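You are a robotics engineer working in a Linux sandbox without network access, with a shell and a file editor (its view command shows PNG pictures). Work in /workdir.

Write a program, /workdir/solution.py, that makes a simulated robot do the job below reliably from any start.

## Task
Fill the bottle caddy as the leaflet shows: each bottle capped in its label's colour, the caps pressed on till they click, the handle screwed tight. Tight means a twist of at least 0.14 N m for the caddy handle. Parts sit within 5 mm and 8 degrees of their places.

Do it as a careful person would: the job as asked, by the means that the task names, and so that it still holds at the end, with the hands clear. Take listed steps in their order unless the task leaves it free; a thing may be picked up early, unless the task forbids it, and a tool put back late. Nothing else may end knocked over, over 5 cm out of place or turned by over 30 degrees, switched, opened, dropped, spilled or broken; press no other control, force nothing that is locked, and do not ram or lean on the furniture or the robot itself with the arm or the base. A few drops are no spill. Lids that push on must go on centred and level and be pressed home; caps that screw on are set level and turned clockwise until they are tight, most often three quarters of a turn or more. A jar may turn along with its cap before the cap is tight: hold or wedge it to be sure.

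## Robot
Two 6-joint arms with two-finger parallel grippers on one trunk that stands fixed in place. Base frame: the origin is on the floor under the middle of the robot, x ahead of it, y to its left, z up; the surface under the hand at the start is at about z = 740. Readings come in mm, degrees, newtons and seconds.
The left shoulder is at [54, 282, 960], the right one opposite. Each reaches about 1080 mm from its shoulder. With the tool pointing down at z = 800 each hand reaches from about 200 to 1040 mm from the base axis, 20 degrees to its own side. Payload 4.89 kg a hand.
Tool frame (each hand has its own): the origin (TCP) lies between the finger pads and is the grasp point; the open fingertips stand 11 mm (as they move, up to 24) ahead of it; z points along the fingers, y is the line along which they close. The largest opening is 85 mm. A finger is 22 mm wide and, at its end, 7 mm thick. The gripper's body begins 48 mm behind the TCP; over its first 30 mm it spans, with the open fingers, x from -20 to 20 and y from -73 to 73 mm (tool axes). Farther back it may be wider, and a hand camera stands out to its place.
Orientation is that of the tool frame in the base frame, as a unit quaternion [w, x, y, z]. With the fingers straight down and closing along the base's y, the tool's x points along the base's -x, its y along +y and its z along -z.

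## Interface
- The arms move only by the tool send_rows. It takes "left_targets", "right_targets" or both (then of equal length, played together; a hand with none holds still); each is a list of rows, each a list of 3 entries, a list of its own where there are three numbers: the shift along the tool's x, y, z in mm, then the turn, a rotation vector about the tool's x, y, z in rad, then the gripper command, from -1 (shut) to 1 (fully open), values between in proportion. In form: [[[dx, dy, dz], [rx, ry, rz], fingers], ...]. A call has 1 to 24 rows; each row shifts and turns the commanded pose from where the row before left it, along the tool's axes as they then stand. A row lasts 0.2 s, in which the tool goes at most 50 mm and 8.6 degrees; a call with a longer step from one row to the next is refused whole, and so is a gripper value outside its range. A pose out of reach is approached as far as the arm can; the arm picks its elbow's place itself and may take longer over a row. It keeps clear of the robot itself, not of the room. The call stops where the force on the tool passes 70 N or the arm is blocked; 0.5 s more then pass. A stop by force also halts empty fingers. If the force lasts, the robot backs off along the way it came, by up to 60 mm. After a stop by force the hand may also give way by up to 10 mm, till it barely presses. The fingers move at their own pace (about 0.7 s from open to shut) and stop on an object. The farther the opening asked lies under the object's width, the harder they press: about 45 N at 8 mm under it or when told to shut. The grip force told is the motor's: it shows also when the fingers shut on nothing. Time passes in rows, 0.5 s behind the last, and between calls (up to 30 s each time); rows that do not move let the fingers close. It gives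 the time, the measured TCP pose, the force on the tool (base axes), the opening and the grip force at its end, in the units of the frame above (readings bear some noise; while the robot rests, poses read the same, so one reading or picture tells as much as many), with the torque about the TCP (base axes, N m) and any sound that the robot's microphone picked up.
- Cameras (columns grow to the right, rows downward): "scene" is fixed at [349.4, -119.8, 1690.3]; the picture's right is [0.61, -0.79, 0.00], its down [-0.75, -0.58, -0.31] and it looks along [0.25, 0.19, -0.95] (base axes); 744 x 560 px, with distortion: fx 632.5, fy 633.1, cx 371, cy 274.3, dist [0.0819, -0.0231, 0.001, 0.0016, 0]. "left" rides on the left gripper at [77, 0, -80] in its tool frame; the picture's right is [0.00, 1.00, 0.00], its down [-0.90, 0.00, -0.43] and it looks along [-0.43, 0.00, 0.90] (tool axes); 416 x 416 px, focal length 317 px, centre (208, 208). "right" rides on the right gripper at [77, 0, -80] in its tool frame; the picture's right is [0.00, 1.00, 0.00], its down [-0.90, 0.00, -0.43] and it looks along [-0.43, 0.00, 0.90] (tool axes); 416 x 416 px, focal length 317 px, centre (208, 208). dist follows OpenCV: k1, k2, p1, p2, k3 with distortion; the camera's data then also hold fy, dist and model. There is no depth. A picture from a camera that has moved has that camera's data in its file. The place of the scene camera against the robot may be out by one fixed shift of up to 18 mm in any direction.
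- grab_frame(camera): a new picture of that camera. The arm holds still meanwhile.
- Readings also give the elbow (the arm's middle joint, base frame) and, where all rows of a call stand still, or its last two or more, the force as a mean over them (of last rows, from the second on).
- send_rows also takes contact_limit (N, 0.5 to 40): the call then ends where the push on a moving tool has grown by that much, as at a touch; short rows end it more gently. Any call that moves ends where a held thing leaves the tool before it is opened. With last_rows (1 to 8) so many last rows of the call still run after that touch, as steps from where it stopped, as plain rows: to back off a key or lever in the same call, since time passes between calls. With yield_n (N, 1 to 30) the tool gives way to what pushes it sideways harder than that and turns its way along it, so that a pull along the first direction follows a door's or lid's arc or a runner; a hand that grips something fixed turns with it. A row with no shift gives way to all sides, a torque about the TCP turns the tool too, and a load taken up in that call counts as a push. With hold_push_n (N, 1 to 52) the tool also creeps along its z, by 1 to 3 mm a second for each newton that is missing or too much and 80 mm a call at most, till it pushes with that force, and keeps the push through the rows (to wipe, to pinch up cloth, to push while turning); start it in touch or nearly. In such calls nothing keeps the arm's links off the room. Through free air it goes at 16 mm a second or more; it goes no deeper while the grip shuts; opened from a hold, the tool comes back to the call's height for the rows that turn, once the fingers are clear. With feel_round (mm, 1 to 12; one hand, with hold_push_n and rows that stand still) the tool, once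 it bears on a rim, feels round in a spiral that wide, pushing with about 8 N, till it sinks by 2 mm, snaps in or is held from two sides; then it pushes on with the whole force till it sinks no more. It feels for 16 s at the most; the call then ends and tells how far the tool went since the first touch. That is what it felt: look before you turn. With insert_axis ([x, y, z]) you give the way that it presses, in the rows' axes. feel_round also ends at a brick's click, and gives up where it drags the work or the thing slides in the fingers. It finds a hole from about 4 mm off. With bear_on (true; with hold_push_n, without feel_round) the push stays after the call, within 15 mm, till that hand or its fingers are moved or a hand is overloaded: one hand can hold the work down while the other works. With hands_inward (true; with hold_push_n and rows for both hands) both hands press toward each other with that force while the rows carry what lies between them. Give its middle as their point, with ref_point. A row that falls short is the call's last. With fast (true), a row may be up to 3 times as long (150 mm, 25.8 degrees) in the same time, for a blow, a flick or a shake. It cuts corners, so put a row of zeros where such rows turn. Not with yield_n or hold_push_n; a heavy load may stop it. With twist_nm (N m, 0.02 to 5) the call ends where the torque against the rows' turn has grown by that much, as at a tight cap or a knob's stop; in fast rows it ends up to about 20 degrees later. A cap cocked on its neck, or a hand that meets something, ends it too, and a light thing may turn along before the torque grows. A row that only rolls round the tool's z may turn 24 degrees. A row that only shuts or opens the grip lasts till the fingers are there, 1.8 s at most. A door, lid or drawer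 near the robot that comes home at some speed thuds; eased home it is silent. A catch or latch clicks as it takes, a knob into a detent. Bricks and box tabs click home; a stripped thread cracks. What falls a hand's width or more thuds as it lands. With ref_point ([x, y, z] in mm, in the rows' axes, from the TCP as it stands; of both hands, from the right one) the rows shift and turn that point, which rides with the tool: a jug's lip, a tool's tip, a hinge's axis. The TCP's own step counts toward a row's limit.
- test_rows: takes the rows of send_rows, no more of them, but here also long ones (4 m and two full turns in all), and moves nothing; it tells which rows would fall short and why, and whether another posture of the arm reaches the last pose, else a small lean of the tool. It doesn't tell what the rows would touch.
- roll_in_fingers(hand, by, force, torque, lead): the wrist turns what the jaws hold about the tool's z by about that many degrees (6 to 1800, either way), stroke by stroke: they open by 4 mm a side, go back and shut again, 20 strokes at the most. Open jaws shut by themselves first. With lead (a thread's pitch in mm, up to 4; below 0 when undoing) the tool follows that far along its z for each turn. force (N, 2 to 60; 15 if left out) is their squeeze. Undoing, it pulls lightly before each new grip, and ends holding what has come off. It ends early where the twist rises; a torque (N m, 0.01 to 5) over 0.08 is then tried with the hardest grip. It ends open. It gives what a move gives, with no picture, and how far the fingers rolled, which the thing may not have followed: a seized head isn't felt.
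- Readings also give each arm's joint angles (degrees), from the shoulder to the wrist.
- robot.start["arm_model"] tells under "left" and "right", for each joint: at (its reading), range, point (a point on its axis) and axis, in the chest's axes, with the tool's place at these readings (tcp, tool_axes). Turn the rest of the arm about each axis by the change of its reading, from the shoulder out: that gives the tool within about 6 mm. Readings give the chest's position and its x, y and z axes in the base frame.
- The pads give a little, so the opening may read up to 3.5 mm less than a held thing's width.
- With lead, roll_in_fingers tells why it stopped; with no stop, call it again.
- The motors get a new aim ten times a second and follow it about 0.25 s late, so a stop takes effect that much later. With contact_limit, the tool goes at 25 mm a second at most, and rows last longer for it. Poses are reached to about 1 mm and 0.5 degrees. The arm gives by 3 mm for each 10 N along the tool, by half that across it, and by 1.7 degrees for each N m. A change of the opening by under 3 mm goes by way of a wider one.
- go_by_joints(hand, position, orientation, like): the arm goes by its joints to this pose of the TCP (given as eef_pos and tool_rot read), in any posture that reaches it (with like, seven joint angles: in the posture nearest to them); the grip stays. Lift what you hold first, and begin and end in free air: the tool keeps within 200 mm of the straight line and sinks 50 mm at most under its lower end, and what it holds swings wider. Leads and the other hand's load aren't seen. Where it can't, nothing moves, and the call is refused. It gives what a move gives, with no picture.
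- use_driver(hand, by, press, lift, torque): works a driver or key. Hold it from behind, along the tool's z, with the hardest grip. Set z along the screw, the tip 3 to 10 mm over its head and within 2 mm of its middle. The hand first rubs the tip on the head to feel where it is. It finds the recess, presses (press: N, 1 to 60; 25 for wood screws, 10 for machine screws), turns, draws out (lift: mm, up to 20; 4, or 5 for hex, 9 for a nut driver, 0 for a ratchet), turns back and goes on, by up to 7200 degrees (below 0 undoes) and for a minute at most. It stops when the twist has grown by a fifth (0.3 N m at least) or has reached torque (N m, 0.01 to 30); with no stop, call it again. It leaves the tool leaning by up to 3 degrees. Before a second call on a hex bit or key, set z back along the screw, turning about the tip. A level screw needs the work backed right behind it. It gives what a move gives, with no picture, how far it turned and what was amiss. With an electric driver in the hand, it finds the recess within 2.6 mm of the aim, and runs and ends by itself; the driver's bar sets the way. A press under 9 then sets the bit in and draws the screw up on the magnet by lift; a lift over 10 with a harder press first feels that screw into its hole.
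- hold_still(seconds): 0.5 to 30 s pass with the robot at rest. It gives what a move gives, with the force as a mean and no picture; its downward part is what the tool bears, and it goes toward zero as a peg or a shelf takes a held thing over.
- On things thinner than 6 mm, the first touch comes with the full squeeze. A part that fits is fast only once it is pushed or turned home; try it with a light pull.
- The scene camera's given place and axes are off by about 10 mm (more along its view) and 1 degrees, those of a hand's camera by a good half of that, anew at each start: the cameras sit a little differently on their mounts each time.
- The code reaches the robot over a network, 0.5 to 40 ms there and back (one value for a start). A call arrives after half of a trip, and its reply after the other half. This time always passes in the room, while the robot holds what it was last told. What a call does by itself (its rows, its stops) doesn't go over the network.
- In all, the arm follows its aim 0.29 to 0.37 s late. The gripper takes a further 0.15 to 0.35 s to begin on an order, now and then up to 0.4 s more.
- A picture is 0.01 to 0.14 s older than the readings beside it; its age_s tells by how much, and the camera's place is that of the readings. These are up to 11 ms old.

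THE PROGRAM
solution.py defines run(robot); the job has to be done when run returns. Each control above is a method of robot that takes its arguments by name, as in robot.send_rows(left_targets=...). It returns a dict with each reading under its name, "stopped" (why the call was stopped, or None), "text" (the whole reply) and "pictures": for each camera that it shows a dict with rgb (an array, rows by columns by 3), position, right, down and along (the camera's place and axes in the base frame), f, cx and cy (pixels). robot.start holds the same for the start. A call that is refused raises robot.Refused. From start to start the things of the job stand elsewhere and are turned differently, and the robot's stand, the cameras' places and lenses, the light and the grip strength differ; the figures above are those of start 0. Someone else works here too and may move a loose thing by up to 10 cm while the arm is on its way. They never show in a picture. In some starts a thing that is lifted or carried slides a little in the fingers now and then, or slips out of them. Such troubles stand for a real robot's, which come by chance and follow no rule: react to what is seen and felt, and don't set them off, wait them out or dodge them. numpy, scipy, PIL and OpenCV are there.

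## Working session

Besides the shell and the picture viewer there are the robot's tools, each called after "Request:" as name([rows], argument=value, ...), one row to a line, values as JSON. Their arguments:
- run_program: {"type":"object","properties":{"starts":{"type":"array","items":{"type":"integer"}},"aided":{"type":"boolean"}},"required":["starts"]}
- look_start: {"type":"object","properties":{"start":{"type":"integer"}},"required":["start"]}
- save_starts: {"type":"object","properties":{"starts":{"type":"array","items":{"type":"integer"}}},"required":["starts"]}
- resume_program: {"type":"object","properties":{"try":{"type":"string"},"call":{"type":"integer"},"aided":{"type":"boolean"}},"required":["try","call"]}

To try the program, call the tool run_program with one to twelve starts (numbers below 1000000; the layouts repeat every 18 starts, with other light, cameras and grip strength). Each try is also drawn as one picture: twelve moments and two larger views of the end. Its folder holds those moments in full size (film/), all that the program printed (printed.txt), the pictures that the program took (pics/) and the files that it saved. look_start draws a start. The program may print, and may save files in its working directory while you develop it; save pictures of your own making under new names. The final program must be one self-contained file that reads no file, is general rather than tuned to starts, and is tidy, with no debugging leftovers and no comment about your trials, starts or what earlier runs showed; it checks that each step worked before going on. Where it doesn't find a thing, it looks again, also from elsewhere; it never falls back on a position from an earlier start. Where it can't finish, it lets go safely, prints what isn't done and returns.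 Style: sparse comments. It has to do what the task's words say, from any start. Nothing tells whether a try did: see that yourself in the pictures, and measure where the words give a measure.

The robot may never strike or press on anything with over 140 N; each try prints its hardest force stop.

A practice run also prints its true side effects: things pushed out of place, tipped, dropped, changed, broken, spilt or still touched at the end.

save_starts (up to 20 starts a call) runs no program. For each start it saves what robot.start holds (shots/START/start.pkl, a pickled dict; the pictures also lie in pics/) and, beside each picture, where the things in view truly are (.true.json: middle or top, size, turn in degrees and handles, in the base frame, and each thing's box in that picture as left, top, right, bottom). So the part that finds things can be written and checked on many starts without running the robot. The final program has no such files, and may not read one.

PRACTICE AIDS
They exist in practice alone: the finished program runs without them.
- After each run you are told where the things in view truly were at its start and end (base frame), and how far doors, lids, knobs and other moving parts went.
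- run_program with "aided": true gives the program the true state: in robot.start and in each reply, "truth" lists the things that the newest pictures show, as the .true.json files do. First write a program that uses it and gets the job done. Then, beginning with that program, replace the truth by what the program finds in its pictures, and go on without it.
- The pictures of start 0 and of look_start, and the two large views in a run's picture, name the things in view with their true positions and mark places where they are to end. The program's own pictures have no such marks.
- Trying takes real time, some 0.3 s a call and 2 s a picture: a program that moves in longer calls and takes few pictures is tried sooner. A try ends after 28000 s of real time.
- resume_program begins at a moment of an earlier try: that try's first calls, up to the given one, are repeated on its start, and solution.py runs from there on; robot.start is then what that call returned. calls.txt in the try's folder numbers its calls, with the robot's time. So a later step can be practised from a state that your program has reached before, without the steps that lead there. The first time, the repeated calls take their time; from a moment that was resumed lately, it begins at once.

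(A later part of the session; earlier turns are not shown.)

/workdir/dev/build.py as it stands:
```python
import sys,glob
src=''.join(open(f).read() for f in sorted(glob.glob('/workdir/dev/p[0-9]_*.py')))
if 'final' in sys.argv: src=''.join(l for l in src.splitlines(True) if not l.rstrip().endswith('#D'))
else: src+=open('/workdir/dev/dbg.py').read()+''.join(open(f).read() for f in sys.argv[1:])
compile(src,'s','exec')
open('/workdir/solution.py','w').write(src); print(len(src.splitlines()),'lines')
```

```bash
cd /workdir/dev; cat p8_plan.py; cat dbg.py exp2.py
```

```text
# For an upright thing: its width between the pads and the height of the fingertips over its foot.
GRIPS = {"bottle": (20, 108), "cap": (28, 6), "handle": (17, 110)}
# For a lying thing: its width, and the places along it that suit standing it up and only moving it.
LYING_GRIPS = {"bottle": (42, (70, 55), (70, 50, 30)), "cap": (28, (16,), (9,)),
               "handle": (15.5, (70, 55), (70, 55, 40, 26, 14))}
Grasp = namedtuple("Grasp", "cost yaw tilt width height")
Plan = namedtuple("Plan", "score arm thing grasp")
SPARE, AMPLE, TIGHT = 14.0, 12.0, 3.0
YAWS, TILTS = range(-120, 121, 15), (0, -8, 8, -15, 15, -22, 22)


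def grasp_pose(thing, grasp):
    """The pose that puts the pads on the thing, with their lowest corner no lower than is safe."""
    over_corner = 7 * np.cos(np.radians(grasp.tilt)) + 11 * abs(np.sin(np.radians(grasp.tilt)))
    pad = thing.point(grasp.height + over_corner * thing.upright)
    pad[2] = max(pad[2], TABLE + 2.5 + over_corner)
    return backed(pose_at(pad, grasp.yaw, grasp.tilt), tip_reach(grasp.width) - 7)


def lifted(pose, thing, distance):
    return backed(pose, distance) if thing.upright else raised(pose, distance)


def bar_yaws(direction):
    return [yaw for yaw in bearing(direction) + np.array([-180, 0, 180]) if abs(yaw) < 150]


def grasp_options(thing):
    """Grasps, the handiest first. A fallen thing is taken at a slant, so that it can be turned by a quarter."""
    if thing.upright:
        yaws = bar_yaws(thing.axes[:, 0]) if thing.kind == "handle" else YAWS
        return sorted(Grasp(0.2 * abs(tilt) + 0.01 * abs(yaw), yaw, tilt, *GRIPS[thing.kind])
                      for yaw in yaws for tilt in TILTS)
    width, righting, moving = LYING_GRIPS[thing.kind]
    if thing.flipped:
        return sorted(Grasp(0.01 * abs(yaw), yaw, tilt, width, *moving) for yaw in YAWS for tilt in (-45, 45))
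    axis = thing.axes[:, 2]
    rise = np.degrees(np.arcsin(axis[2]))
    slants = [(0, 45)] if thing.kind == "cap" else [(0, 40), (1, 32)]
    return sorted(Grasp(cost + 0.45 * rank, yaw, np.sign(heading(yaw) @ axis) * (slant - rise), width, height)
                  for cost, slant in slants + [(6, 12), (6, 0), (6, -12), (7, -24)]
                  for rank, height in enumerate(righting if slant > 30 else moving) for yaw in bar_yaws(axis))


def drop_pose(load, place, yaw):
    """The pose in which the held thing stands at the place, or lies there if this hold cannot stand it up."""
    tilt, anchor = np.degrees(np.arctan2(load.axes[0, 2], -load.axes[2, 2])), load.foot
    if abs(tilt) > 68:
        tilt, anchor, place = tilt - 90 * np.sign(tilt), load.middle, place + RADII[load.kind] * UP
    pose = pose_at(place, yaw, tilt)
    pose[:3] -= tool_axes(pose) @ anchor
    return pose


def centred(load):
    """The thing as it lies once the fingers have shut on it."""
    axis = unit(load.axes[:, 2] * [1, 0, 1])
    across = np.array([0.0, 1.0, 0.0])
    along_x = abs(load.axes[1, 1]) > abs(load.axes[1, 0])
    first = np.cross(across, axis) if along_x else across
    return Thing(load.kind, load.colour, load.foot * [1, 0, 1], np.stack([first, np.cross(axis, first), axis], 1))


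def load_points(load):
    return np.vstack(load.solids())[::4]


def over(pose, points, level):
    """The pose, raised if need be till none of the points is under the level."""
    return raised(pose, max(level - swept(points, pose)[:, 2].min(), 0))


def approach_gap(room, arm, thing, grasp, things):
    """Room for the open fingers on their way to the grasp; none if the arm does not reach."""
    way = [backed(grasp_pose(thing, grasp), distance) for distance in (0, 15, 30, 50, 75, 100, 130)]
    return room.gap(swept(hand_points(grasp.width + SPARE), way), things, AMPLE) if arm.reaches(way) else -np.inf


def plan_drop(room, arm, load, width, goal, things):
    """Score and yaw of the best way to set the load down at the goal, with room to stand it up if it lies there."""
    fingers, best = hand_points(width + SPARE), (-np.inf, None)
    for yaw in sorted(YAWS, key=abs):
        pose = drop_pose(load, goal, yaw)
        way = [pose, raised(pose, 25), raised(pose, 60), backed(pose, 25), backed(pose, 60)]
        if best[0] < AMPLE - 0.01 * abs(yaw) and arm.reaches(way + [raised(pose, ABOVE_ALL - goal[2])]):
            gap = room.gap(swept(fingers, way), things, AMPLE)
            there = load.carried_by(pose[:3], tool_axes(pose))
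            if not there.upright:
                righting = [grasp for grasp in grasp_options(there) if grasp.cost < 1]
                gap = min(gap, TIGHT + 1 + max(0, *(approach_gap(room, arm, there, grasp, things) for grasp in righting)))
            if gap - 0.01 * abs(yaw) > best[0]:
                best = (gap - 0.01 * abs(yaw), yaw)
    return best


def plan_move(room, arm, thing, goal, things, level_only=False, least=TIGHT):
    """The best grasp with which the arm can take the thing to the goal; None if there is too little room."""
    failed = [yaw for foot, yaw in room.failures if np.linalg.norm(foot - thing.foot) < 10]
    best, drops = None, {}
    for grasp in grasp_options(thing):
        if best and best.score >= AMPLE - grasp.cost:
            break
        pose, hold = grasp_pose(thing, grasp), (grasp.tilt, grasp.height)
        load = thing.relative_to(pose[:3], tool_axes(pose))
        lift = [lifted(pose, thing, distance) for distance in (30, 50, 72)]
        if (level_only and grasp.tilt) or not arm.reaches(over(lift[-1], load_points(load), ABOVE_ALL)):
            continue
        gap = approach_gap(room, arm, thing, grasp, things)
        if gap > least:
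            if hold not in drops:
                drops[hold] = plan_drop(room, arm, load, grasp.width, goal, things)[0]
            gap = min(gap, drops[hold] + 2)
            if thing.upright:
                gap = min(gap, room.gap(swept(load_points(load), lift), things, AMPLE) + 6)
            score = gap - grasp.cost - 6 * sum(abs(yaw - grasp.yaw) < 40 for yaw in failed)
            if drops[hold] > TIGHT and gap > least and (not best or score > best.score):
                best = Plan(score, arm, thing, grasp)
    return best


def best_plan(room, arms, things, goal, **demands):
    plans = [plan_move(room, arm, thing, goal, room.things(thing), **demands) for thing in things for arm in arms]
    return max(filter(None, plans), default=None,
               key=lambda plan: plan.score + 0.003 * plan.arm.side * (plan.thing.foot[1] + goal[1] / 2))


def free_spots(room, thing):
    """Places on the open table before the caddy, the roomiest first."""
    spots = at(grid(room.centre - [200, 0, 0], (70, 220), 10), TABLE).reshape(-1, 3)
    others = [other.point(z) for other in room.things(thing) for z in (0, HEIGHTS[other.kind])]
    others = np.array(others + [place for place, _ in room.failures] + [UP])
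    space = np.minimum.reduce([np.linalg.norm((spots[:, None] - others)[..., :2], axis=-1).min(1),
                               room.clutter_distance(0, spots) + 15,
                               block_distances(within(room.caddy, spots), *BOUNDS["caddy"][0]) + 15])
    detour = np.linalg.norm(spots - thing.foot, axis=1) + abs(spots[:, 1])
    score = np.minimum(space, 110 if thing.upright else 220) - 0.04 * detour
    return [spots[index] for index in peaks(np.where(space > 45, score + 50, 0), spots, 0, 60)][:4]


def plan_route(room, arm, goal):
    """The lowest clear way for the hand and its load, as a list of poses."""
    points = np.vstack([hand_points(arm.span), load_points(arm.load)]) if arm.load else hand_points(arm.opening)
    front = np.array([room.centre[0] if room.clutter else np.inf, *[np.inf] * 5])
    things, best = room.things(), (-np.inf, None)
    for level in np.arange(PLATE + 15 if arm.load else ABOVE_ALL, ABOVE_ALL + 31, 30):
        first, last = over(arm.pose, points, level), over(goal, points, level)
        out, back = np.minimum(first, front), np.minimum(last, front)
        for corners in ([first, last], [first, out, last], [first, back, last], [first, out, back, last]):
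            way = np.vstack([first] + [steps(*leg, 14, 10) for leg in zip(corners, corners[1:])])
            gap = room.gap(swept(points, way), things, 15) - 100 * (not arm.reaches(way, 812))
            if gap >= 14.5:
                return corners + [goal]
            best = max(best, (gap, corners), key=lambda option: option[0])
    log("  tight route", best[0]) if best[0] != -85 else None #D
    return best[1] + [goal]


# ---- development wrapper ----
import pickle, time, traceback, builtins
np.set_printoptions(precision=1, suppress=True, linewidth=220)
LOG, TAPE = [], []
def log(*a):
    LOG.append(" ".join(str(x) for x in a))
def print(*a):
    log("##", *a); builtins.print(*a)
class Taped:
    def __init__(s, robot):
        s.robot, s.start, s.Refused = robot, robot.start, robot.Refused
        TAPE.append(("start", {}, robot.start))
    def __getattr__(s, name):
        def call(**kw):
            r = getattr(s.robot, name)(**kw)
            TAPE.append((name, kw, r))
            if name == "grab_frame": log("    pic", len(TAPE) - 1)
            elif len(TAPE) % 10 == 0: log("    #", len(TAPE) - 1)
            return r
        return call
plain_look = Arm.look
def tagged_look(arm):
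    view = plain_look(arm); view.k = len(TAPE) - 1
    return view
Arm.look = tagged_look
real_run = run
def run(robot):
    t = time.time()
    try:
        real_run(Taped(robot))
    except Exception:
        print(traceback.format_exc()[-900:])
    finally:
        log("real", time.time() - t, "cpu", time.process_time())
        open("log.txt", "w").write("\n".join(LOG))
        pickle.dump(TAPE, open("tape.pkl", "wb"))

normal_work = Job.work
def exp_work(job):
    room = job.room
    job.survey([view for arm in job.arms for view in job.calibrate(arm)])
    caps = [t for t in room.loose if t.kind == "cap"]; bottles = [t for t in room.loose if t.kind == "bottle"]
    def best_of(things):
        for t in things:
            if t not in room.loose: continue
            u = t.turned_over(); room.loose[room.loose.index(t)] = u
            choice = job.plan_aside(u)
            if choice: return choice
            room.loose[room.loose.index(u)] = t
    real_options, real_sight = grasp_options, job.sight
    try:
        globals()["grasp_options"] = lambda t: sorted(Grasp(0.01 * abs(yaw), yaw, tilt, 42, 62) for yaw in YAWS for tilt in (-45, 45)) if t.kind == "bottle" and t.flipped else real_options(t)
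        plan, spot = best_of(bottles); job.sight = lambda *a: None
        job.take(plan); job.set_down(plan.arm, spot); job.sight = real_sight
        room.loose[-1] = room.loose[-1].turned_over(); print("made", room.loose[-1], room.loose[-1].foot, room.loose[-1].axes[:, 2])
        for k in range(2):
            plan, spot = best_of(caps)
            job.take(plan); job.set_down(plan.arm, spot)
            if k == 0: job.set_aside(room.loose[-1])
            room.loose[-1] = room.loose[-1].turned_over(); print("made", room.loose[-1], room.loose[-1].foot, room.loose[-1].axes[:, 2])
    except (Mishap, Stuck) as m:
        print("exp:", m)
    job.sight = real_sight; globals()["grasp_options"] = real_options
    job.calibrate = lambda arm: []
    normal_work(job)
Job.work = exp_work
```

```bash
cd /workdir/dev; cat p9_job.py
```

```text
# Where the cameras look from, for the left hand: x and y from the caddy, z, yaw and tilt.
CLOSE_LOOKS = [(-70, -30, 960, 0, -22), (0, 0, 950, -60, 0), (20, 40, 990, 0, 15), (0, 0, 950, 60, 0)]
SURVEYS = [[(-90, 10, 1130, 0, 0), (20, 30, 1010, 0, 12), (50, 120, 1100, 20, 0), (90, 270, 1100, 0, 0),
            (-80, 260, 1080, 0, 0), (-240, 230, 1080, 0, 0), (-240, 50, 1080, 0, 0)],
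           [(0, -20, 1000, 70, 0), (40, 80, 1000, -70, 10), (60, 300, 1050, -30, -15), (-20, 200, 1020, 80, 0),
            (-160, 330, 1050, -60, 0), (-300, 260, 1080, 40, 15), (-160, 120, 1020, -70, 0), (-280, 80, 1080, 0, 20)]]
# The same from the robot's middle, for finding the caddy.
FIRST_LOOKS = [(560, 10, 1130, 0, 0), (620, 120, 1150, 0, -8), (480, 60, 1150, 30, 0), (620, -80, 1150, -30, -8)]
CLICK, TIGHT_TWIST, STILL_THERE = "snap", 0.2, 0.22


class Stuck(Exception):
    """The job cannot be taken any further."""


class Job:
    def __init__(self, robot):
        self.room = Room()
        self.arms = [Arm(robot, "right"), Arm(robot, "left")]
        self.setbacks = Counter()

    def travel(self, arm, goal):
        for other in self.arms:
            if other is not arm and goal is not arm.rest:
                self.park(other)
        for pose in plan_route(self.room, arm, goal):
            if abs(pose - arm.pose).max() > 3:
                arm.go(pose, shift=30 if arm.load else 45)

    def park(self, arm):
        if abs(arm.pose - arm.rest).max() > 10:
            self.travel(arm, arm.rest)

    def look_from(self, arm, place, centre):
        x, y, z, yaw, tilt = place
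        pose = pose_at((centre[0] + x, centre[1] + arm.side * y, z), arm.side * yaw, tilt)
        self.travel(arm, over(pose, load_points(arm.load), ABOVE_ALL + 30) if arm.load else pose)
        return arm.look()

    def calibrate(self, arm):
        """Finds the caddy, and from several views of it how the camera sits on the hand."""
        for place in FIRST_LOOKS:
            views = [self.look_from(arm, place, (0, 0))]
            caddy, score = spot_caddy(views, views[0].on_level(views[0].centre, PLATE))
            if score < 0.7:
                continue
            caddy, _ = fit_caddy(views, caddy, (8, 5, 3))
            views += [self.look_from(arm, close, caddy) for close in CLOSE_LOOKS]
            caddy, _ = fit_caddy(views, caddy, (16, 12, 8, 5, 3), calibrate=True)
            arm.camera.tint = np.median([view.tint for view in views], 0)
            for view in views:
                view.balance()
            caddy, share = fit_caddy(views, caddy, (3, 2, 2), calibrate=True)
            log("calibrated", arm.name, caddy, round(share, 2), arm.camera.error) #D
            if share > 0.45:
                self.room.caddy = self.room.centre = caddy
                return views
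            arm.camera = None
        raise Stuck("the caddy was not found")

    def survey(self, views):
        """Looks over the whole table, and again from other places if something is not found."""
        room, found = self.room, False
        for places in SURVEYS:
            for arm in sorted(self.arms, key=lambda arm: -abs(arm.pose - arm.rest).max()):
                views = views + [self.look_from(arm, place, room.centre) for place in places]
            if room.colours is None:
                room.stand = find_stand(views, room.centre)
                room.colours = None if room.stand is None else read_leaflet(views, room.stand)
                room.cells = grid(room.centre - [60, 0, 0], (380, 500), 3)
                log("stand", room.stand, room.colours) #D
            found = room.colours is not None and room.follow_caddy(views)
            if found:
                held = [arm.load for arm in self.arms if arm.load]
                room.take_stock(views, held)
                log("survey", [view.k for view in views], "lacking", dict(room.lacking(held))) #D
                if not room.lacking(held):
                    return
        if not found:
            raise Stuck("the caddy was not found" if room.colours else "the leaflet could not be read")

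    def look(self, arm):
        """A picture on the way, checked against what is known of the table. Each alarm is followed up once."""
        view = arm.look()
        gone = self.room.missing_from(view)
        news = f"the {gone} is no longer where it was"
        if gone and not self.setbacks[news]:
            raise Mishap(news)
        return view

    def sight(self, arm, thing):
        """Corrects the thing's place from a close picture, unless something hides it there."""
        view = self.look(arm)
        found, share = refine([view], thing, reaches=(12, 7, 4, 2))
        log("  seen", found.foot - thing.foot, round(share, 2), round(bearing(found.axes[:, 0]) - bearing(thing.axes[:, 0]), 1), self.room.in_sight(view, thing)) #D
        if share > 0.6 or self.room.in_sight(view, thing):
            if share < STILL_THERE:
                raise Mishap(f"the {thing} is not where it was")
            thing.foot, thing.axes = found.foot, found.axes

    def take(self, plan):
        _, arm, thing, grasp = plan
        log("take", thing, thing.foot, arm.name, grasp_pose(thing, grasp), round(plan.score, 1)) #D
        arm.grip(grasp.width + SPARE)
        self.travel(arm, backed(grasp_pose(thing, grasp), 75 if thing.upright and thing.kind != "cap" else 130))
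        self.sight(arm, thing)
        touched = arm.go(backed(grasp_pose(thing, grasp), 24), shift=10, contact_limit=6)
        if not touched:
            self.sight(arm, thing)
            arm.settle(backed(grasp_pose(thing, grasp), 24), 1.0)
            touched = arm.go(grasp_pose(thing, grasp), shift=5, contact_limit=4)
        if not touched:
            self.sight(arm, thing)
            arm.grip(0)
        if touched or abs(arm.reading("width") - grasp.width + 1) > 3:
            self.room.failures.append((thing.foot, grasp.yaw))
            arm.grip(grasp.width + SPARE)
            raise Mishap(f"the fingers did not close squarely on the {thing}")
        arm.load, arm.span = centred(thing.relative_to(arm.pose[:3], arm.axes)), grasp.width
        self.room.loose.remove(thing)
        arm.go(lifted(arm.pose, thing, 72), shift=12)

    def carry(self, arm, goal, height):
        """Brings the load over the goal, the right way up. Gives the hand's yaw."""
        yaw = plan_drop(self.room, arm, arm.load, arm.span, goal, self.room.things())[1]
        if yaw is None:
            raise Mishap(f"the {arm.load} cannot be brought to its place as it is held")
        self.travel(arm, drop_pose(arm.load, goal + height * UP, yaw))
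        return yaw

    def lower(self, arm, goal, yaw, start, force, shift):
        """Lowers the load from a height over the goal till it touches; gives the distance that is left."""
        arm.settle(drop_pose(arm.load, goal + start * UP, yaw))
        arm.go(drop_pose(arm.load, goal - 5 * UP, yaw), shift=shift, contact_limit=force)
        return np.linalg.norm((arm.pose - drop_pose(arm.load, goal, yaw))[:3])

    def release(self, arm):
        arm.grip(arm.span + SPARE)
        arm.go(backed(arm.pose, 60), shift=15)

    def set_down(self, arm, spot):
        """Puts the load on the table."""
        yaw = self.carry(arm, spot, 75)
        touched = arm.go(drop_pose(arm.load, spot + 20 * UP, yaw), shift=10, contact_limit=4)
        if touched or self.lower(arm, spot, yaw, 15, 2, 2) > 12:
            self.room.failures.append((spot, yaw))
            raise Mishap(f"the {arm.load} does not come down on the table")
        thing = arm.held()
        if thing.upright:
            thing.foot[2], thing.axes = TABLE, turned(bearing(thing.axes[:, 0]))
        else:
            thing.foot[2], thing.axes = TABLE + RADII[thing.kind], leaning(bearing(thing.axes[:, 2]), 0)
        self.room.loose.append(thing)
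        self.release(arm)

    def empty_hands(self):
        room = self.room
        for arm in self.arms:
            if arm.load:
                spots = free_spots(room, arm.held())
                if not spots:
                    raise Stuck(f"there is no free place for the {arm.load}")
                scores = [plan_drop(room, arm, arm.load, arm.span, spot, room.things())[0] for spot in spots]
                self.set_down(arm, spots[np.argmax(scores)])

    def plan_aside(self, thing, **demands):
        """The best plan to move the thing to a free place, with that place."""
        room = self.room
        options = [(best_plan(room, self.arms, [thing], spot, **demands), spot) for spot in free_spots(room, thing)]
        return max((option for option in options if option[0]), key=lambda option: round(option[0].score), default=None)

    def plan_clearing(self, thing):
        """Plans to move a neighbour that keeps the hands from the thing."""
        room, spots = self.room, free_spots(self.room, thing)[:1]
        near = sorted((other for other in room.loose if other is not thing),
                      key=lambda other: np.linalg.norm((other.middle - thing.foot)[:2]))
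        for count, neighbour in enumerate(near[:4], 1):
            rest = [other for other in room.things(thing) if other not in near[:count]]
            if any(plan_move(room, arm, thing, spot, rest) for arm in self.arms for spot in spots):
                return self.plan_aside(neighbour)
        return None

    def set_aside(self, thing):
        """Moves the thing to a free place, or else a neighbour; at worst, feels for a grasp with no room to spare."""
        self.count_setback(f"the {thing} cannot be brought to its place", 8)
        choice = self.plan_aside(thing) or self.plan_clearing(thing) or self.plan_aside(thing, least=-4)
        if not choice:
            raise Stuck(f"the {thing} cannot be reached")
        plan, spot = choice
        self.take(plan)
        self.set_down(plan.arm, spot)

    def insert_bottle(self, arm, hole):
        goal = self.room.seat("bottle", hole).foot
        for _ in range(2):
            yaw = self.carry(arm, goal, PLATE - FLOOR + 18)
            self.look(arm)
            if self.lower(arm, goal, yaw, PLATE - FLOOR + 8, 6, 5) < 20:
                return
        raise Mishap(f"the {arm.load} does not go into its hole")

    def press_cap(self, arm, hole):
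        expected = self.room.seat("bottle", hole)
        for _ in range(2):
            yaw = self.carry(arm, self.room.seat("cap", hole).foot, 68)
            bottle, share = refine([self.look(arm)], expected, reaches=(8, 4, 2))
            log("  neck", bottle.foot - expected.foot, round(share, 2)) #D
            if share < STILL_THERE:
                raise Mishap(f"the {expected} is not in its hole")
            arm.sounds = []
            if self.lower(arm, at(bottle.foot, SEAT_LEVELS["cap"]), yaw, 20, 4, 2) < 8:
                arm.go(raised(arm.pose, -10), shift=2, contact_limit=15)
            if CLICK in str(arm.sounds):
                return
        raise Mishap(f"the {arm.load} does not click on")

    def screw_handle(self, arm, _):
        stud, start = at(self.room.caddy, STUD), self.room.caddy[2] + 96
        self.carry(arm, stud, 70)
        self.look(arm)
        self.lower(arm, stud - 3 * UP, start, 9, 3, 2)
        handle, arm.load = arm.load, None
        self.half_turn(arm, stud, start, handle.foot * [1, 1, 0])
        if not self.resists_pull(arm):
            arm.load = handle
            raise Mishap("the handle does not catch on its thread")
        for _ in range(15):
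            arm.grip(85)
            regrip = pose_at(at(stud, SEAT_LEVELS["handle"] + 133), arm.pose[3] + 180)
            arm.go(regrip, turn=22)
            arm.settle(regrip, 0.7)
            arm.grip(0)
            if self.half_turn(arm, stud, start, np.zeros(3)):
                return
        raise Stuck("the handle does not get tight")

    def half_turn(self, arm, stud, start, offset):
        """Turns the handle, which sits at an offset in the hand, clockwise. Tells whether it got tight."""
        for turn in (60, 120, 180):
            pose = pose_at(at(stud, arm.pose[2]), start - turn)
            pose[:3] -= tool_axes(pose) @ offset
            if arm.go(pose, turn=7.6, hold_push_n=5, twist_nm=0.16) and self.tighten(arm):
                return True
        return False

    def tighten(self, arm):
        """Turns on in small steps till the twist stays well over what counts as tight."""
        firm = 0
        for _ in range(25):
            arm.send([[[0, 0, 0], [0, 0, np.radians(1.2)]]])
            twist = arm.reading("wrist_torque")[2]
            firm = firm + 1 if twist > TIGHT_TWIST else 0
            if firm >= 5 or twist > 0.35:
                return True
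        return False

    def resists_pull(self, arm):
        for _ in range(12):
            arm.send([[[0, 0, -0.7], [0, 0, 0]]])
            if arm.reading("force")[2] < -2.5:
                return True
        return False

    def hemmed_in(self):
        """A cap that could not be taken once the bottles stand in the caddy."""
        room = self.room
        later = [room.seat("bottle", hole) for hole in range(len(HOLES))]
        for cap in room.loose:
            if cap.kind == "cap" and cap.upright and (abs(within(room.caddy, cap.foot)[:2]) < CADDY_HALF + 80).all():
                goal = at(room.caddy - [200, 0, 0], TABLE)
                plans = [plan_move(room, arm, cap, goal, later) for arm in self.arms]
                if all(plan is None or plan.score < 8 for plan in plans):
                    return cap
        return None

    def fit(self, plan, hole):
        """Takes a thing to its seat, makes it fast and looks at it there."""
        arm, kind = plan.arm, plan.thing.kind
        self.take(plan)
        {"bottle": self.insert_bottle, "cap": self.press_cap, "handle": self.screw_handle}[kind](arm, hole)
        self.room.done.add((kind, hole))
        self.release(arm)
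        view = self.look(arm)
        log("  placed", round(float(top_match([view], self.room.seat(kind, hole))), 2)) #D
        if not top_match([view], self.room.seat(kind, hole)) > 0.3:
            raise Mishap(f"the {plan.thing} is not seen in its place")

    def step(self):
        """Does the next thing in the leaflet's order. Tells whether there was anything that could be done."""
        room = self.room
        kind = next((kind for kind in PIECES if room.open_seats(kind)), None)
        if kind is None:
            return False
        awkward = None if room.done else self.hemmed_in()
        for hole in [] if awkward else room.open_seats(kind):
            seat = room.seat(kind, hole)
            things = [thing for thing in room.loose if str(thing) == str(seat)]
            upright = [thing for thing in things if thing.upright]
            plan = best_plan(room, self.arms, upright, seat.foot, level_only=kind == "handle")
            if plan:
                self.fit(plan, hole)
                return True
            awkward = awkward or next(iter(things), None)
        if awkward:
            self.set_aside(awkward)
        return bool(awkward)

    def count_setback(self, what, limit):
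        self.setbacks[what] += 1
        if self.setbacks[what] > limit:
            raise Stuck(what)

    def back_off(self):
        """Draws the hands straight out from between the things; one that holds nothing opens first."""
        for arm in self.arms:
            if arm.pose[2] < ABOVE_ALL + 45:
                if not arm.load:
                    arm.grip(max(arm.opening, arm.span + SPARE))
                arm.go(backed(arm.pose, max(ABOVE_ALL + 25 - arm.pose[2], 60)), shift=20)

    def work(self):
        """Works in rounds, each begun with a look over the table, till such a look leaves nothing to do."""
        views = [view for arm in self.arms for view in self.calibrate(arm)]
        for _ in range(15):
            try:
                self.back_off()
                self.survey(views)
                self.empty_hands()
                if not self.step():
                    return
                while self.step():
                    pass
            except Mishap as mishap:
                self.count_setback(str(mishap), 3)
                print(f"Looking again: {mishap}.")
            views = []

    def withdraw(self):
        self.back_off()
        self.empty_hands()
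        for arm in self.arms:
            self.park(arm)

    def report(self):
        room = self.room
        if room.colours is None:
            return "Not done: all of the bottles, the caps and the handle."
        left = [str(room.seat(kind, hole)) for kind in PIECES for hole in room.open_seats(kind)]
        return f"Not done: {', '.join(left)}." if left else "The caddy is filled, capped and has its handle."


def run(robot):
    job = Job(robot)
    for stage in (job.work, job.withdraw):
        try:
            stage()
        except (Stuck, Mishap, robot.Refused) as reason:
            print(f"Stopped: {reason}.")
    print(job.report())
```

```bash
cd /workdir/dev; cat t22.py; cat h.py; cat tape.py; cat replay.py; cat sumlog.py; cat ed.py; ls ../runs
```

```text
from tape import *
import time
for run in sys.argv[1:]:
    view,L,T,cad=tape(run); S=pickle.load(open(f'o1/surv_{run}.pkl','rb'))
    for s in S:
        V=[view(k) for k in s['views']]
        r=Room(); r.centre=s['caddy']; r.caddy=s['caddy']+[30,-50,4]; r.done=set(s['done']); r.colours=s['colours']; r.stand=s['stand']; r.cells=s['cells']
        t=time.time(); sp=spot_caddy(V,r.centre,[h for k,h in r.done if k=='bottle']); LG=[]
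        sys.modules["h"].log=lambda *a:LG.append(a)
        ok=r.follow_caddy(V); 
        print(run[-2:],len(V),len(r.done),'spot',sp[0]-s['caddy'],round(sp[1],2),'fit',r.caddy-s['caddy'],[round(f[1],2) for f in LG[0][1]],round(time.time()-t,1))
        r.take_stock(V,[])
        print('    done',r.done==s['done'],'lack',dict(r.lacking([])),'seats in',sorted(a[4] for a in LG if a[0]=='  seat' and a[3])[:7],'out',sorted(a[4] for a in LG if a[0]=='  seat' and not a[3])[-2:])
import sys,pickle,glob,os
sys.path.insert(0,'/workdir')
src=''.join(open(f).read() for f in sorted(glob.glob('/workdir/dev/p[0-9]_*.py')))
exec(compile(src,'all','exec'))
VERB=[0]
def log(*a):
    if VERB[0]: print(*a)
from sv import sv,montage
np.set_printoptions(precision=2,suppress=True,linewidth=200)
def Q(q): return Rotation.from_quat([q[1],q[2],q[3],q[0]]).as_matrix()
def mkviews(S,cams=None):
    cams={} if cams is None else cams; V=[]
    for s in S:
        h=s['cam']; r=s['read']
        if h=='scene': continue
        if h not in cams: cams[h]=Camera(s,np.array(r[h+'_eef_pos']),Q(r[h+'_tool_rot']))
        v=View(s,cams[h],r[h+'_eef_pos'],r[h+'_width']); v.tag=s['tag']; v.hand=h; v.truth=s.get('truth'); V.append(v)
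    return V,cams
def show(v,pts=None,mask=None,k=1):
    im=v.rgb.copy()
    if mask is not None:
        e=cv2.morphologyEx(mask.astype(np.uint8),cv2.MORPH_GRADIENT,np.ones((2,2),np.uint8))>0; im[e]=(255,0,255)
    if k>1: im=cv2.resize(im,None,fx=k,fy=k,interpolation=cv2.INTER_CUBIC)
    if pts is not None:
        for p in (v.project(np.asarray(pts,float).reshape(-1,3))+.5)*k-.5:
            if np.all(abs(p)<5000): cv2.circle(im,tuple(np.round(p*16).astype(int)),16,(0,255,255),-1,cv2.LINE_AA,4)
    return np.ascontiguousarray(im[::-1,::-1])
CAL=pickle.load(open('/workdir/dev/cal.pkl','rb')) if os.path.exists('/workdir/dev/cal.pkl') else {}
def loaded(i):
    V,c=mkviews(sv(i))
    for h in c: c[h].error=CAL[i,h][1]; c[h].tint=np.median([v.tint for v in V if v.hand==h][1:6],0)
    for v in V: v.aim(); v.balance()
    T={}
    for v in V:
        for t in v.truth: T[t['name']+str(t['centre'])]=t
    return V,CAL[i,'right'][0],list(T.values())
LAB={'small vinegar bottle':'green','small soy sauce bottle':'red','small fish sauce bottle':'blue','small cooking oil bottle':'yellow'}
def scatter(D,fn,ax=(0,1),lim=((-2,2),(-2.2,2)),S=1100):
    im=np.full((S,S,3),255,np.uint8)
    f=lambda x,y:(int((x-lim[0][0])/(lim[0][1]-lim[0][0])*S),int(S-(y-lim[1][0])/(lim[1][1]-lim[1][0])*S))
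    st=.5 if lim[0][1]-lim[0][0]>2 else .1
    for g in np.arange(-3,3,st):
        cv2.line(im,f(g,-9),f(g,9),(220,)*3 if abs(g)>1e-6 else (0,0,0)); cv2.line(im,f(-9,g),f(9,g),(220,)*3 if abs(g)>1e-6 else (0,0,0))
    for k,(n,(d,col)) in enumerate(D.items()):
        for p in np.array(d):
            if np.isfinite(p).all(): cv2.circle(im,f(p[ax[0]],p[ax[1]]),1,col,-1)
        cv2.putText(im,n,(10,20+20*k),0,.6,col,2)
    cv2.imwrite(fn,im[...,::-1])
def old(r,ks=None):
    S=[s for s in pickle.load(open(f'/workdir/runs/{r}_start0/shots.pkl','rb'))]
    S=[S[k] for k in ks] if ks else S
    V0,c=mkviews(sv(0))
    for h in c: c[h].error=CAL[0,h][1]; c[h].tint=np.median([v.tint for v in V0 if v.hand==h][1:6],0)
    return mkviews(S,c)[0]
def overlay(v,pieces,centre,half=70,k=4,reach=2,clear=None):
    im=cv2.resize(v.rgb,None,fx=k,fy=k,interpolation=cv2.INTER_CUBIC)
    im=np.clip(im*(190/np.percentile(v.rgb,80)),0,255).astype(np.uint8)
    P=lambda p:tuple(np.round(((p+.5)*k-.5)*16).astype(int))
    for index,w,n,e,seen in trace(v,pieces,reach,v.clear if clear is None else clear):
        for p,q,s in zip(w@v.project(pieces[index][0]),e,seen):
            cv2.circle(im,P(p),14,(0,255,255) if s else (255,0,255),-1,cv2.LINE_AA,4)
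            if s: cv2.line(im,P(p),P(q),(255,0,0),1,cv2.LINE_AA,4)
    c=(v.project(centre)*k).astype(int); im=cv2.copyMakeBorder(im,*[half*k*2]*4,cv2.BORDER_CONSTANT)
    c=np.clip(c,-half*k,(416+half)*k)+half*k*2
    return np.ascontiguousarray(im[c[1]-half*k:c[1]+half*k,c[0]-half*k:c[0]+half*k][::-1,::-1])
from h import *
import re
def tape(run):
    """views by call number, the log lines, cameras"""
    d=glob.glob(f'/workdir/runs/{run}*')[0] if '_' not in run else f'/workdir/runs/{run}'
    T=pickle.load(open(d+'/tape.pkl','rb')); L=open(d+'/log.txt').read().split('\n')
    cams={}; V={}; last=T[0][2]
    for k,(n,kw,r) in enumerate(T):
        if n=='grab_frame':
            h=kw['camera']; p=r['pictures'][h]
            if h not in cams: cams[h]=Camera(p,np.array(last[h+'_eef_pos']),Q(last[h+'_tool_rot']))
            V[k]=(p,h,last[h+'_eef_pos'],last[h+'_width'])
        elif n!='start': last=r
    def view(k):
        p,h,tcp,w=V[k]; v=View(p,cams[h],tcp,w); v.hand=h; v.k=k; return v
    cad=None
    for h in('right','left'):
        W=[view(k) for k in V if V[k][1]==h][:5] if 0 else [view(k) for k in [k for k in V if V[k][1]==h][:5]]
        cad=np.array([float(x) for x in re.search(r'\[(.*?)\]',[l for l in L if l.startswith('calibrated '+h)][0]).group(1).split()])
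        cad,_=fit_caddy(W,cad,(16,12,8,5,3),calibrate=True); cams[h].tint=np.median([v.tint for v in W],0)
        for v in W: v.balance()
        cad,_=fit_caddy(W,cad,(3,2,2),calibrate=True)
    return view,L,T,cad
def nums(s): return np.array([float(x) for x in re.findall(r'-?\d+\.?\d*(?:e-?\d+)?',s)])
def holds(L):
    """(kind, colour, pic before closing, pic in hand, line)"""
    out=[]; pic=None
    for l in L:
        if l.startswith('take'): w=l.split(); kind,col=('handle','') if w[1]=='handle' else (w[2],w[1])
        if l.startswith('    pic'): pic=int(l.split()[1])
        if l.startswith('  seen'): pre=pic
        if l.startswith('  in hand'): out.append((kind,col,pre,pic,l))
    return out
def nominal(v,kind,col):
    g=GRIPS[kind]; t=Thing(kind,col,np.array([0,0,tip_reach(g.width)+g.height]),DOWN.copy())
    return t.carried_by(v.tcp,v.tool)
import sys,pickle,gc,types
class End(BaseException): pass
class Refused(Exception): pass
class Replay:
    Refused=Refused
    def __init__(s,run,last):
        s.T=pickle.load(open(f'/workdir/runs/{run}/tape.pkl','rb')); s.k=0; s.start=s.T[0][2]; s.last=min(last,len(s.T)-1)
    def __getattr__(s,name):
        def call(**kw):
            if s.k>=s.last: raise End
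            s.k+=1; assert s.T[s.k][0]==name,(s.k,name); return s.T[s.k][2]
        return call
def replay(run,last,cache=True):
    """state of the try's own program just before call last+1, rebuilt in the present classes"""
    import os,h
    fn=f'/workdir/dev/o1/state_{run}_{last}.pkl'
    if not os.path.exists(fn):
        m=types.ModuleType('sol'); sys.modules['sol']=m; ns=m.__dict__; exec(compile(open(f'/workdir/runs/{run}/solution.py').read(),'sol','exec'),ns)
        ns['builtins']=types.SimpleNamespace(print=lambda *a:None)
        R=Replay(run,last); job=ns['Job'](ns['Taped'](R))
        try: job.work()
        except End: pass
        t=lambda x: x and (x.kind,x.colour,x.foot,x.axes)
        pickle.dump(({**job.room.__dict__,'loose':[t(x) for x in job.room.loose]},[(a.pose,a.axes,a.opening,t(a.load),a.span) for a in job.arms],R.start),open(fn,'wb'))
    r,A,start=pickle.load(open(fn,'rb'))
    job=h.Job(types.SimpleNamespace(start=start)); job.room.__dict__.update(r); job.room.loose=[h.Thing(*x) for x in r['loose']]
    for a,s in zip(job.arms,A): a.pose,a.axes,a.opening,a.load,a.span=s; a.load=a.load and h.Thing(*a.load)
    return job
import sys,glob,re
for d in sorted(glob.glob(f'/workdir/runs/{sys.argv[1]}*'),key=lambda d:int(d.split('start')[1])):
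    try: L=open(d+'/log.txt').read().split('\n')
    except: print(d,'no log'); continue
    o=[]; cur=''; z=[]
    for i,l in enumerate(L):
        if l.startswith('take'): w=l.split(); cur=w[1][0]+w[2][0] if w[1]!='handle' else 'h'; o.append(cur)
        if 'changed by as much' in l or ("'contact_limit': 6" in l):
            m=re.findall(r'-?\d+\.?\d*',l); zz=float(m[3])
            if "limit': 6" in l and abs(zz-879.5)>2.5 or "limit': 4" in l and abs(zz-883)>3: o.append(f'<z{zz:.0f}>')
        if l.startswith('##'): o.append('['+l[3:].replace('Looking again: ','')+f' @{i}]')
        if l.startswith('  tight'): o.append('TIGHT')
        if l.startswith('real'): o.append(f'{float(l.split()[1]):.0f}s')
    print(d.split('/')[-1],' '.join(o))
def sub(f,a,b,n=1):
    s=open(f).read(); assert s.count(a)>=1,(f,a[:60]); open(f,'w').write(s.replace(a,b) if n==0 else s.replace(a,b,n))
def cut(f,a,b,new=''):
    s=open(f).read(); i=s.index(a); j=s.index(b,i) if b else len(s); open(f,'w').write(s[:i]+new+s[j:]); return s[i:j]
002_start1
003_start0
004_start0
005_start0
006_start0
007_start0
008_start0
009_start0
010_start0
011_start0
011_start1
011_start2
011_start3
011_start4
011_start5
011_start6
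011_start7
011_start8
012_start10
012_start11
012_start12
012_start13
012_start14
012_start15
012_start16
012_start17
012_start9
013_start0
013_start3
014_start19
014_start20
014_start22
014_start23
014_start24
014_start25
014_start27
014_start29
014_start30
014_start31
014_start32
014_start34
015_start22
015_start3
016_start22
016_start25
016_start30
016_start34
```

```bash
cd /workdir/dev; ls o1 | grep surv; export OMP_NUM_THREADS=1; (timeout 550 python3 t22.py 014_start19 014_start20 014_start22 014_start23 014_start24 > o1/a.txt 2>&1 &) ; timeout 550 python3 t22.py 014_start27 014_start29 014_start31 014_start32 > o1/b.txt 2>&1; sleep 5; cat o1/a.txt o1/b.txt
```

```text
surv_014_start19.pkl
surv_014_start20.pkl
surv_014_start23.pkl
surv_014_start24.pkl
surv_014_start27.pkl
surv_014_start30.pkl
surv_014_start31.pkl
surv_014_start32.pkl
19 24 0 spot [-3.    0.   -0.39] 1.0 fit [ 0.03 -0.04 -0.02] [np.float64(0.72), np.float64(0.1)] 2.7
    done True lack {} seats in [] out [0.02, 0.03]
20 24 0 spot [-3.    0.   -0.75] 1.0 fit [0.04 0.05 0.02] [np.float64(0.72), np.float64(0.09)] 2.3
    done True lack {} seats in [] out [0.05, 0.05]
20 14 0 spot [-3.    0.   -0.75] 1.0 fit [ 0.09  0.09 -0.02] [np.float64(0.67), np.float64(0.1)] 1.9
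    done True lack {} seats in [] out [0.05, 0.07]
Traceback (most recent call last):
  File "/workdir/dev/t22.py", line 4, in <module>
    view,L,T,cad=tape(run); S=pickle.load(open(f'o1/surv_{run}.pkl','rb'))
                                          ~~~~^^^^^^^^^^^^^^^^^^^^^^^^^^^
FileNotFoundError: [Errno 2] No such file or directory: 'o1/surv_014_start22.pkl'
27 24 0 spot [-3.    0.    1.07] 1.0 fit [ 0.11 -0.1  -0.05] [np.float64(0.74), np.float64(0.1)] 3.4
    done True lack {} seats in [] out [0.04, 0.04]
27 14 8 spot [0.   0.   1.07] 0.79 fit [ 0.09 -0.27 -0.06] [np.float64(0.63), np.float64(0.1)] 2.5
    done True lack {} seats in [1.0, 1.0, 1.0, 1.0, 1.0, 1.0, 1.0] out []
Traceback (most recent call last):
  File "/workdir/dev/t22.py", line 4, in <module>
    view,L,T,cad=tape(run); S=pickle.load(open(f'o1/surv_{run}.pkl','rb'))
                                          ~~~~^^^^^^^^^^^^^^^^^^^^^^^^^^^
FileNotFoundError: [Errno 2] No such file or directory: 'o1/surv_014_start29.pkl'
```

```bash
cd /workdir/dev; export OMP_NUM_THREADS=1; (timeout 550 python3 t22.py 014_start23 014_start24 014_start30 > o1/a.txt 2>&1 &) ; timeout 550 python3 t22.py 014_start31 014_start32 > o1/b.txt 2>&1; sleep 45; cat o1/a.txt o1/b.txt; python3 build.py
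```

```text
23 24 0 spot [-3.    0.    1.15] 1.0 fit [ 0.04  0.06 -0.07] [np.float64(0.78), np.float64(0.12)] 2.8
    done True lack {} seats in [] out [0.04, 0.05]
23 14 8 spot [0.   3.   1.15] 0.81 fit [ 0.15 -0.06 -0.03] [np.float64(0.6), np.float64(0.13)] 2.7
    done True lack {} seats in [1.0, 1.0, 1.0, 1.0, 1.0, 1.0, 1.0] out []
24 24 0 spot [-3.    0.   -0.88] 1.0 fit [ 0.01  0.07 -0.04] [np.float64(0.75), np.float64(0.11)] 3.2
    done True lack {} seats in [] out [0.08, 0.16]
30 24 0 spot [-3.    0.   -0.03] 1.0 fit [-0.13 -0.08  0.01] [np.float64(0.81), np.float64(0.13)] 2.5
    done True lack {} seats in [] out [0.02, 0.04]
30 14 0 spot [-39.    39.    -0.03] 1.0 fit [-37.67  39.43   0.03] [np.float64(0.8), np.float64(0.1)] 2.2
    done True lack {} seats in [] out [0.03, 0.07]
31 24 0 spot [-3.   0.   0.8] 1.0 fit [-0.01 -0.06  0.06] [np.float64(0.73), np.float64(0.1)] 3.0
    done True lack {} seats in [] out [0.04, 0.05]
31 14 4 spot [0.  0.  0.8] 0.91 fit [-0.19 -0.27  0.06] [np.float64(0.72), np.float64(0.09)] 2.3
    done True lack {} seats in [1.0, 1.0, 1.0, 1.0] out [0.01, 0.04]
31 14 13 spot [0.  3.  0.8] 0.77 fit [-0.22 -0.14  0.07] [np.float64(0.59), np.float64(0.11)] 2.6
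    done True lack {} seats in [0.0, 0.0, 0.0, 0.0, 0.0, 1.0, 1.0] out []
32 24 0 spot [-3.    0.   -0.82] 1.0 fit [ 0.07 -0.09 -0.01] [np.float64(0.66), np.float64(0.09)] 2.6
    done True lack {} seats in [] out [0.04, 0.06]
1478 lines
```

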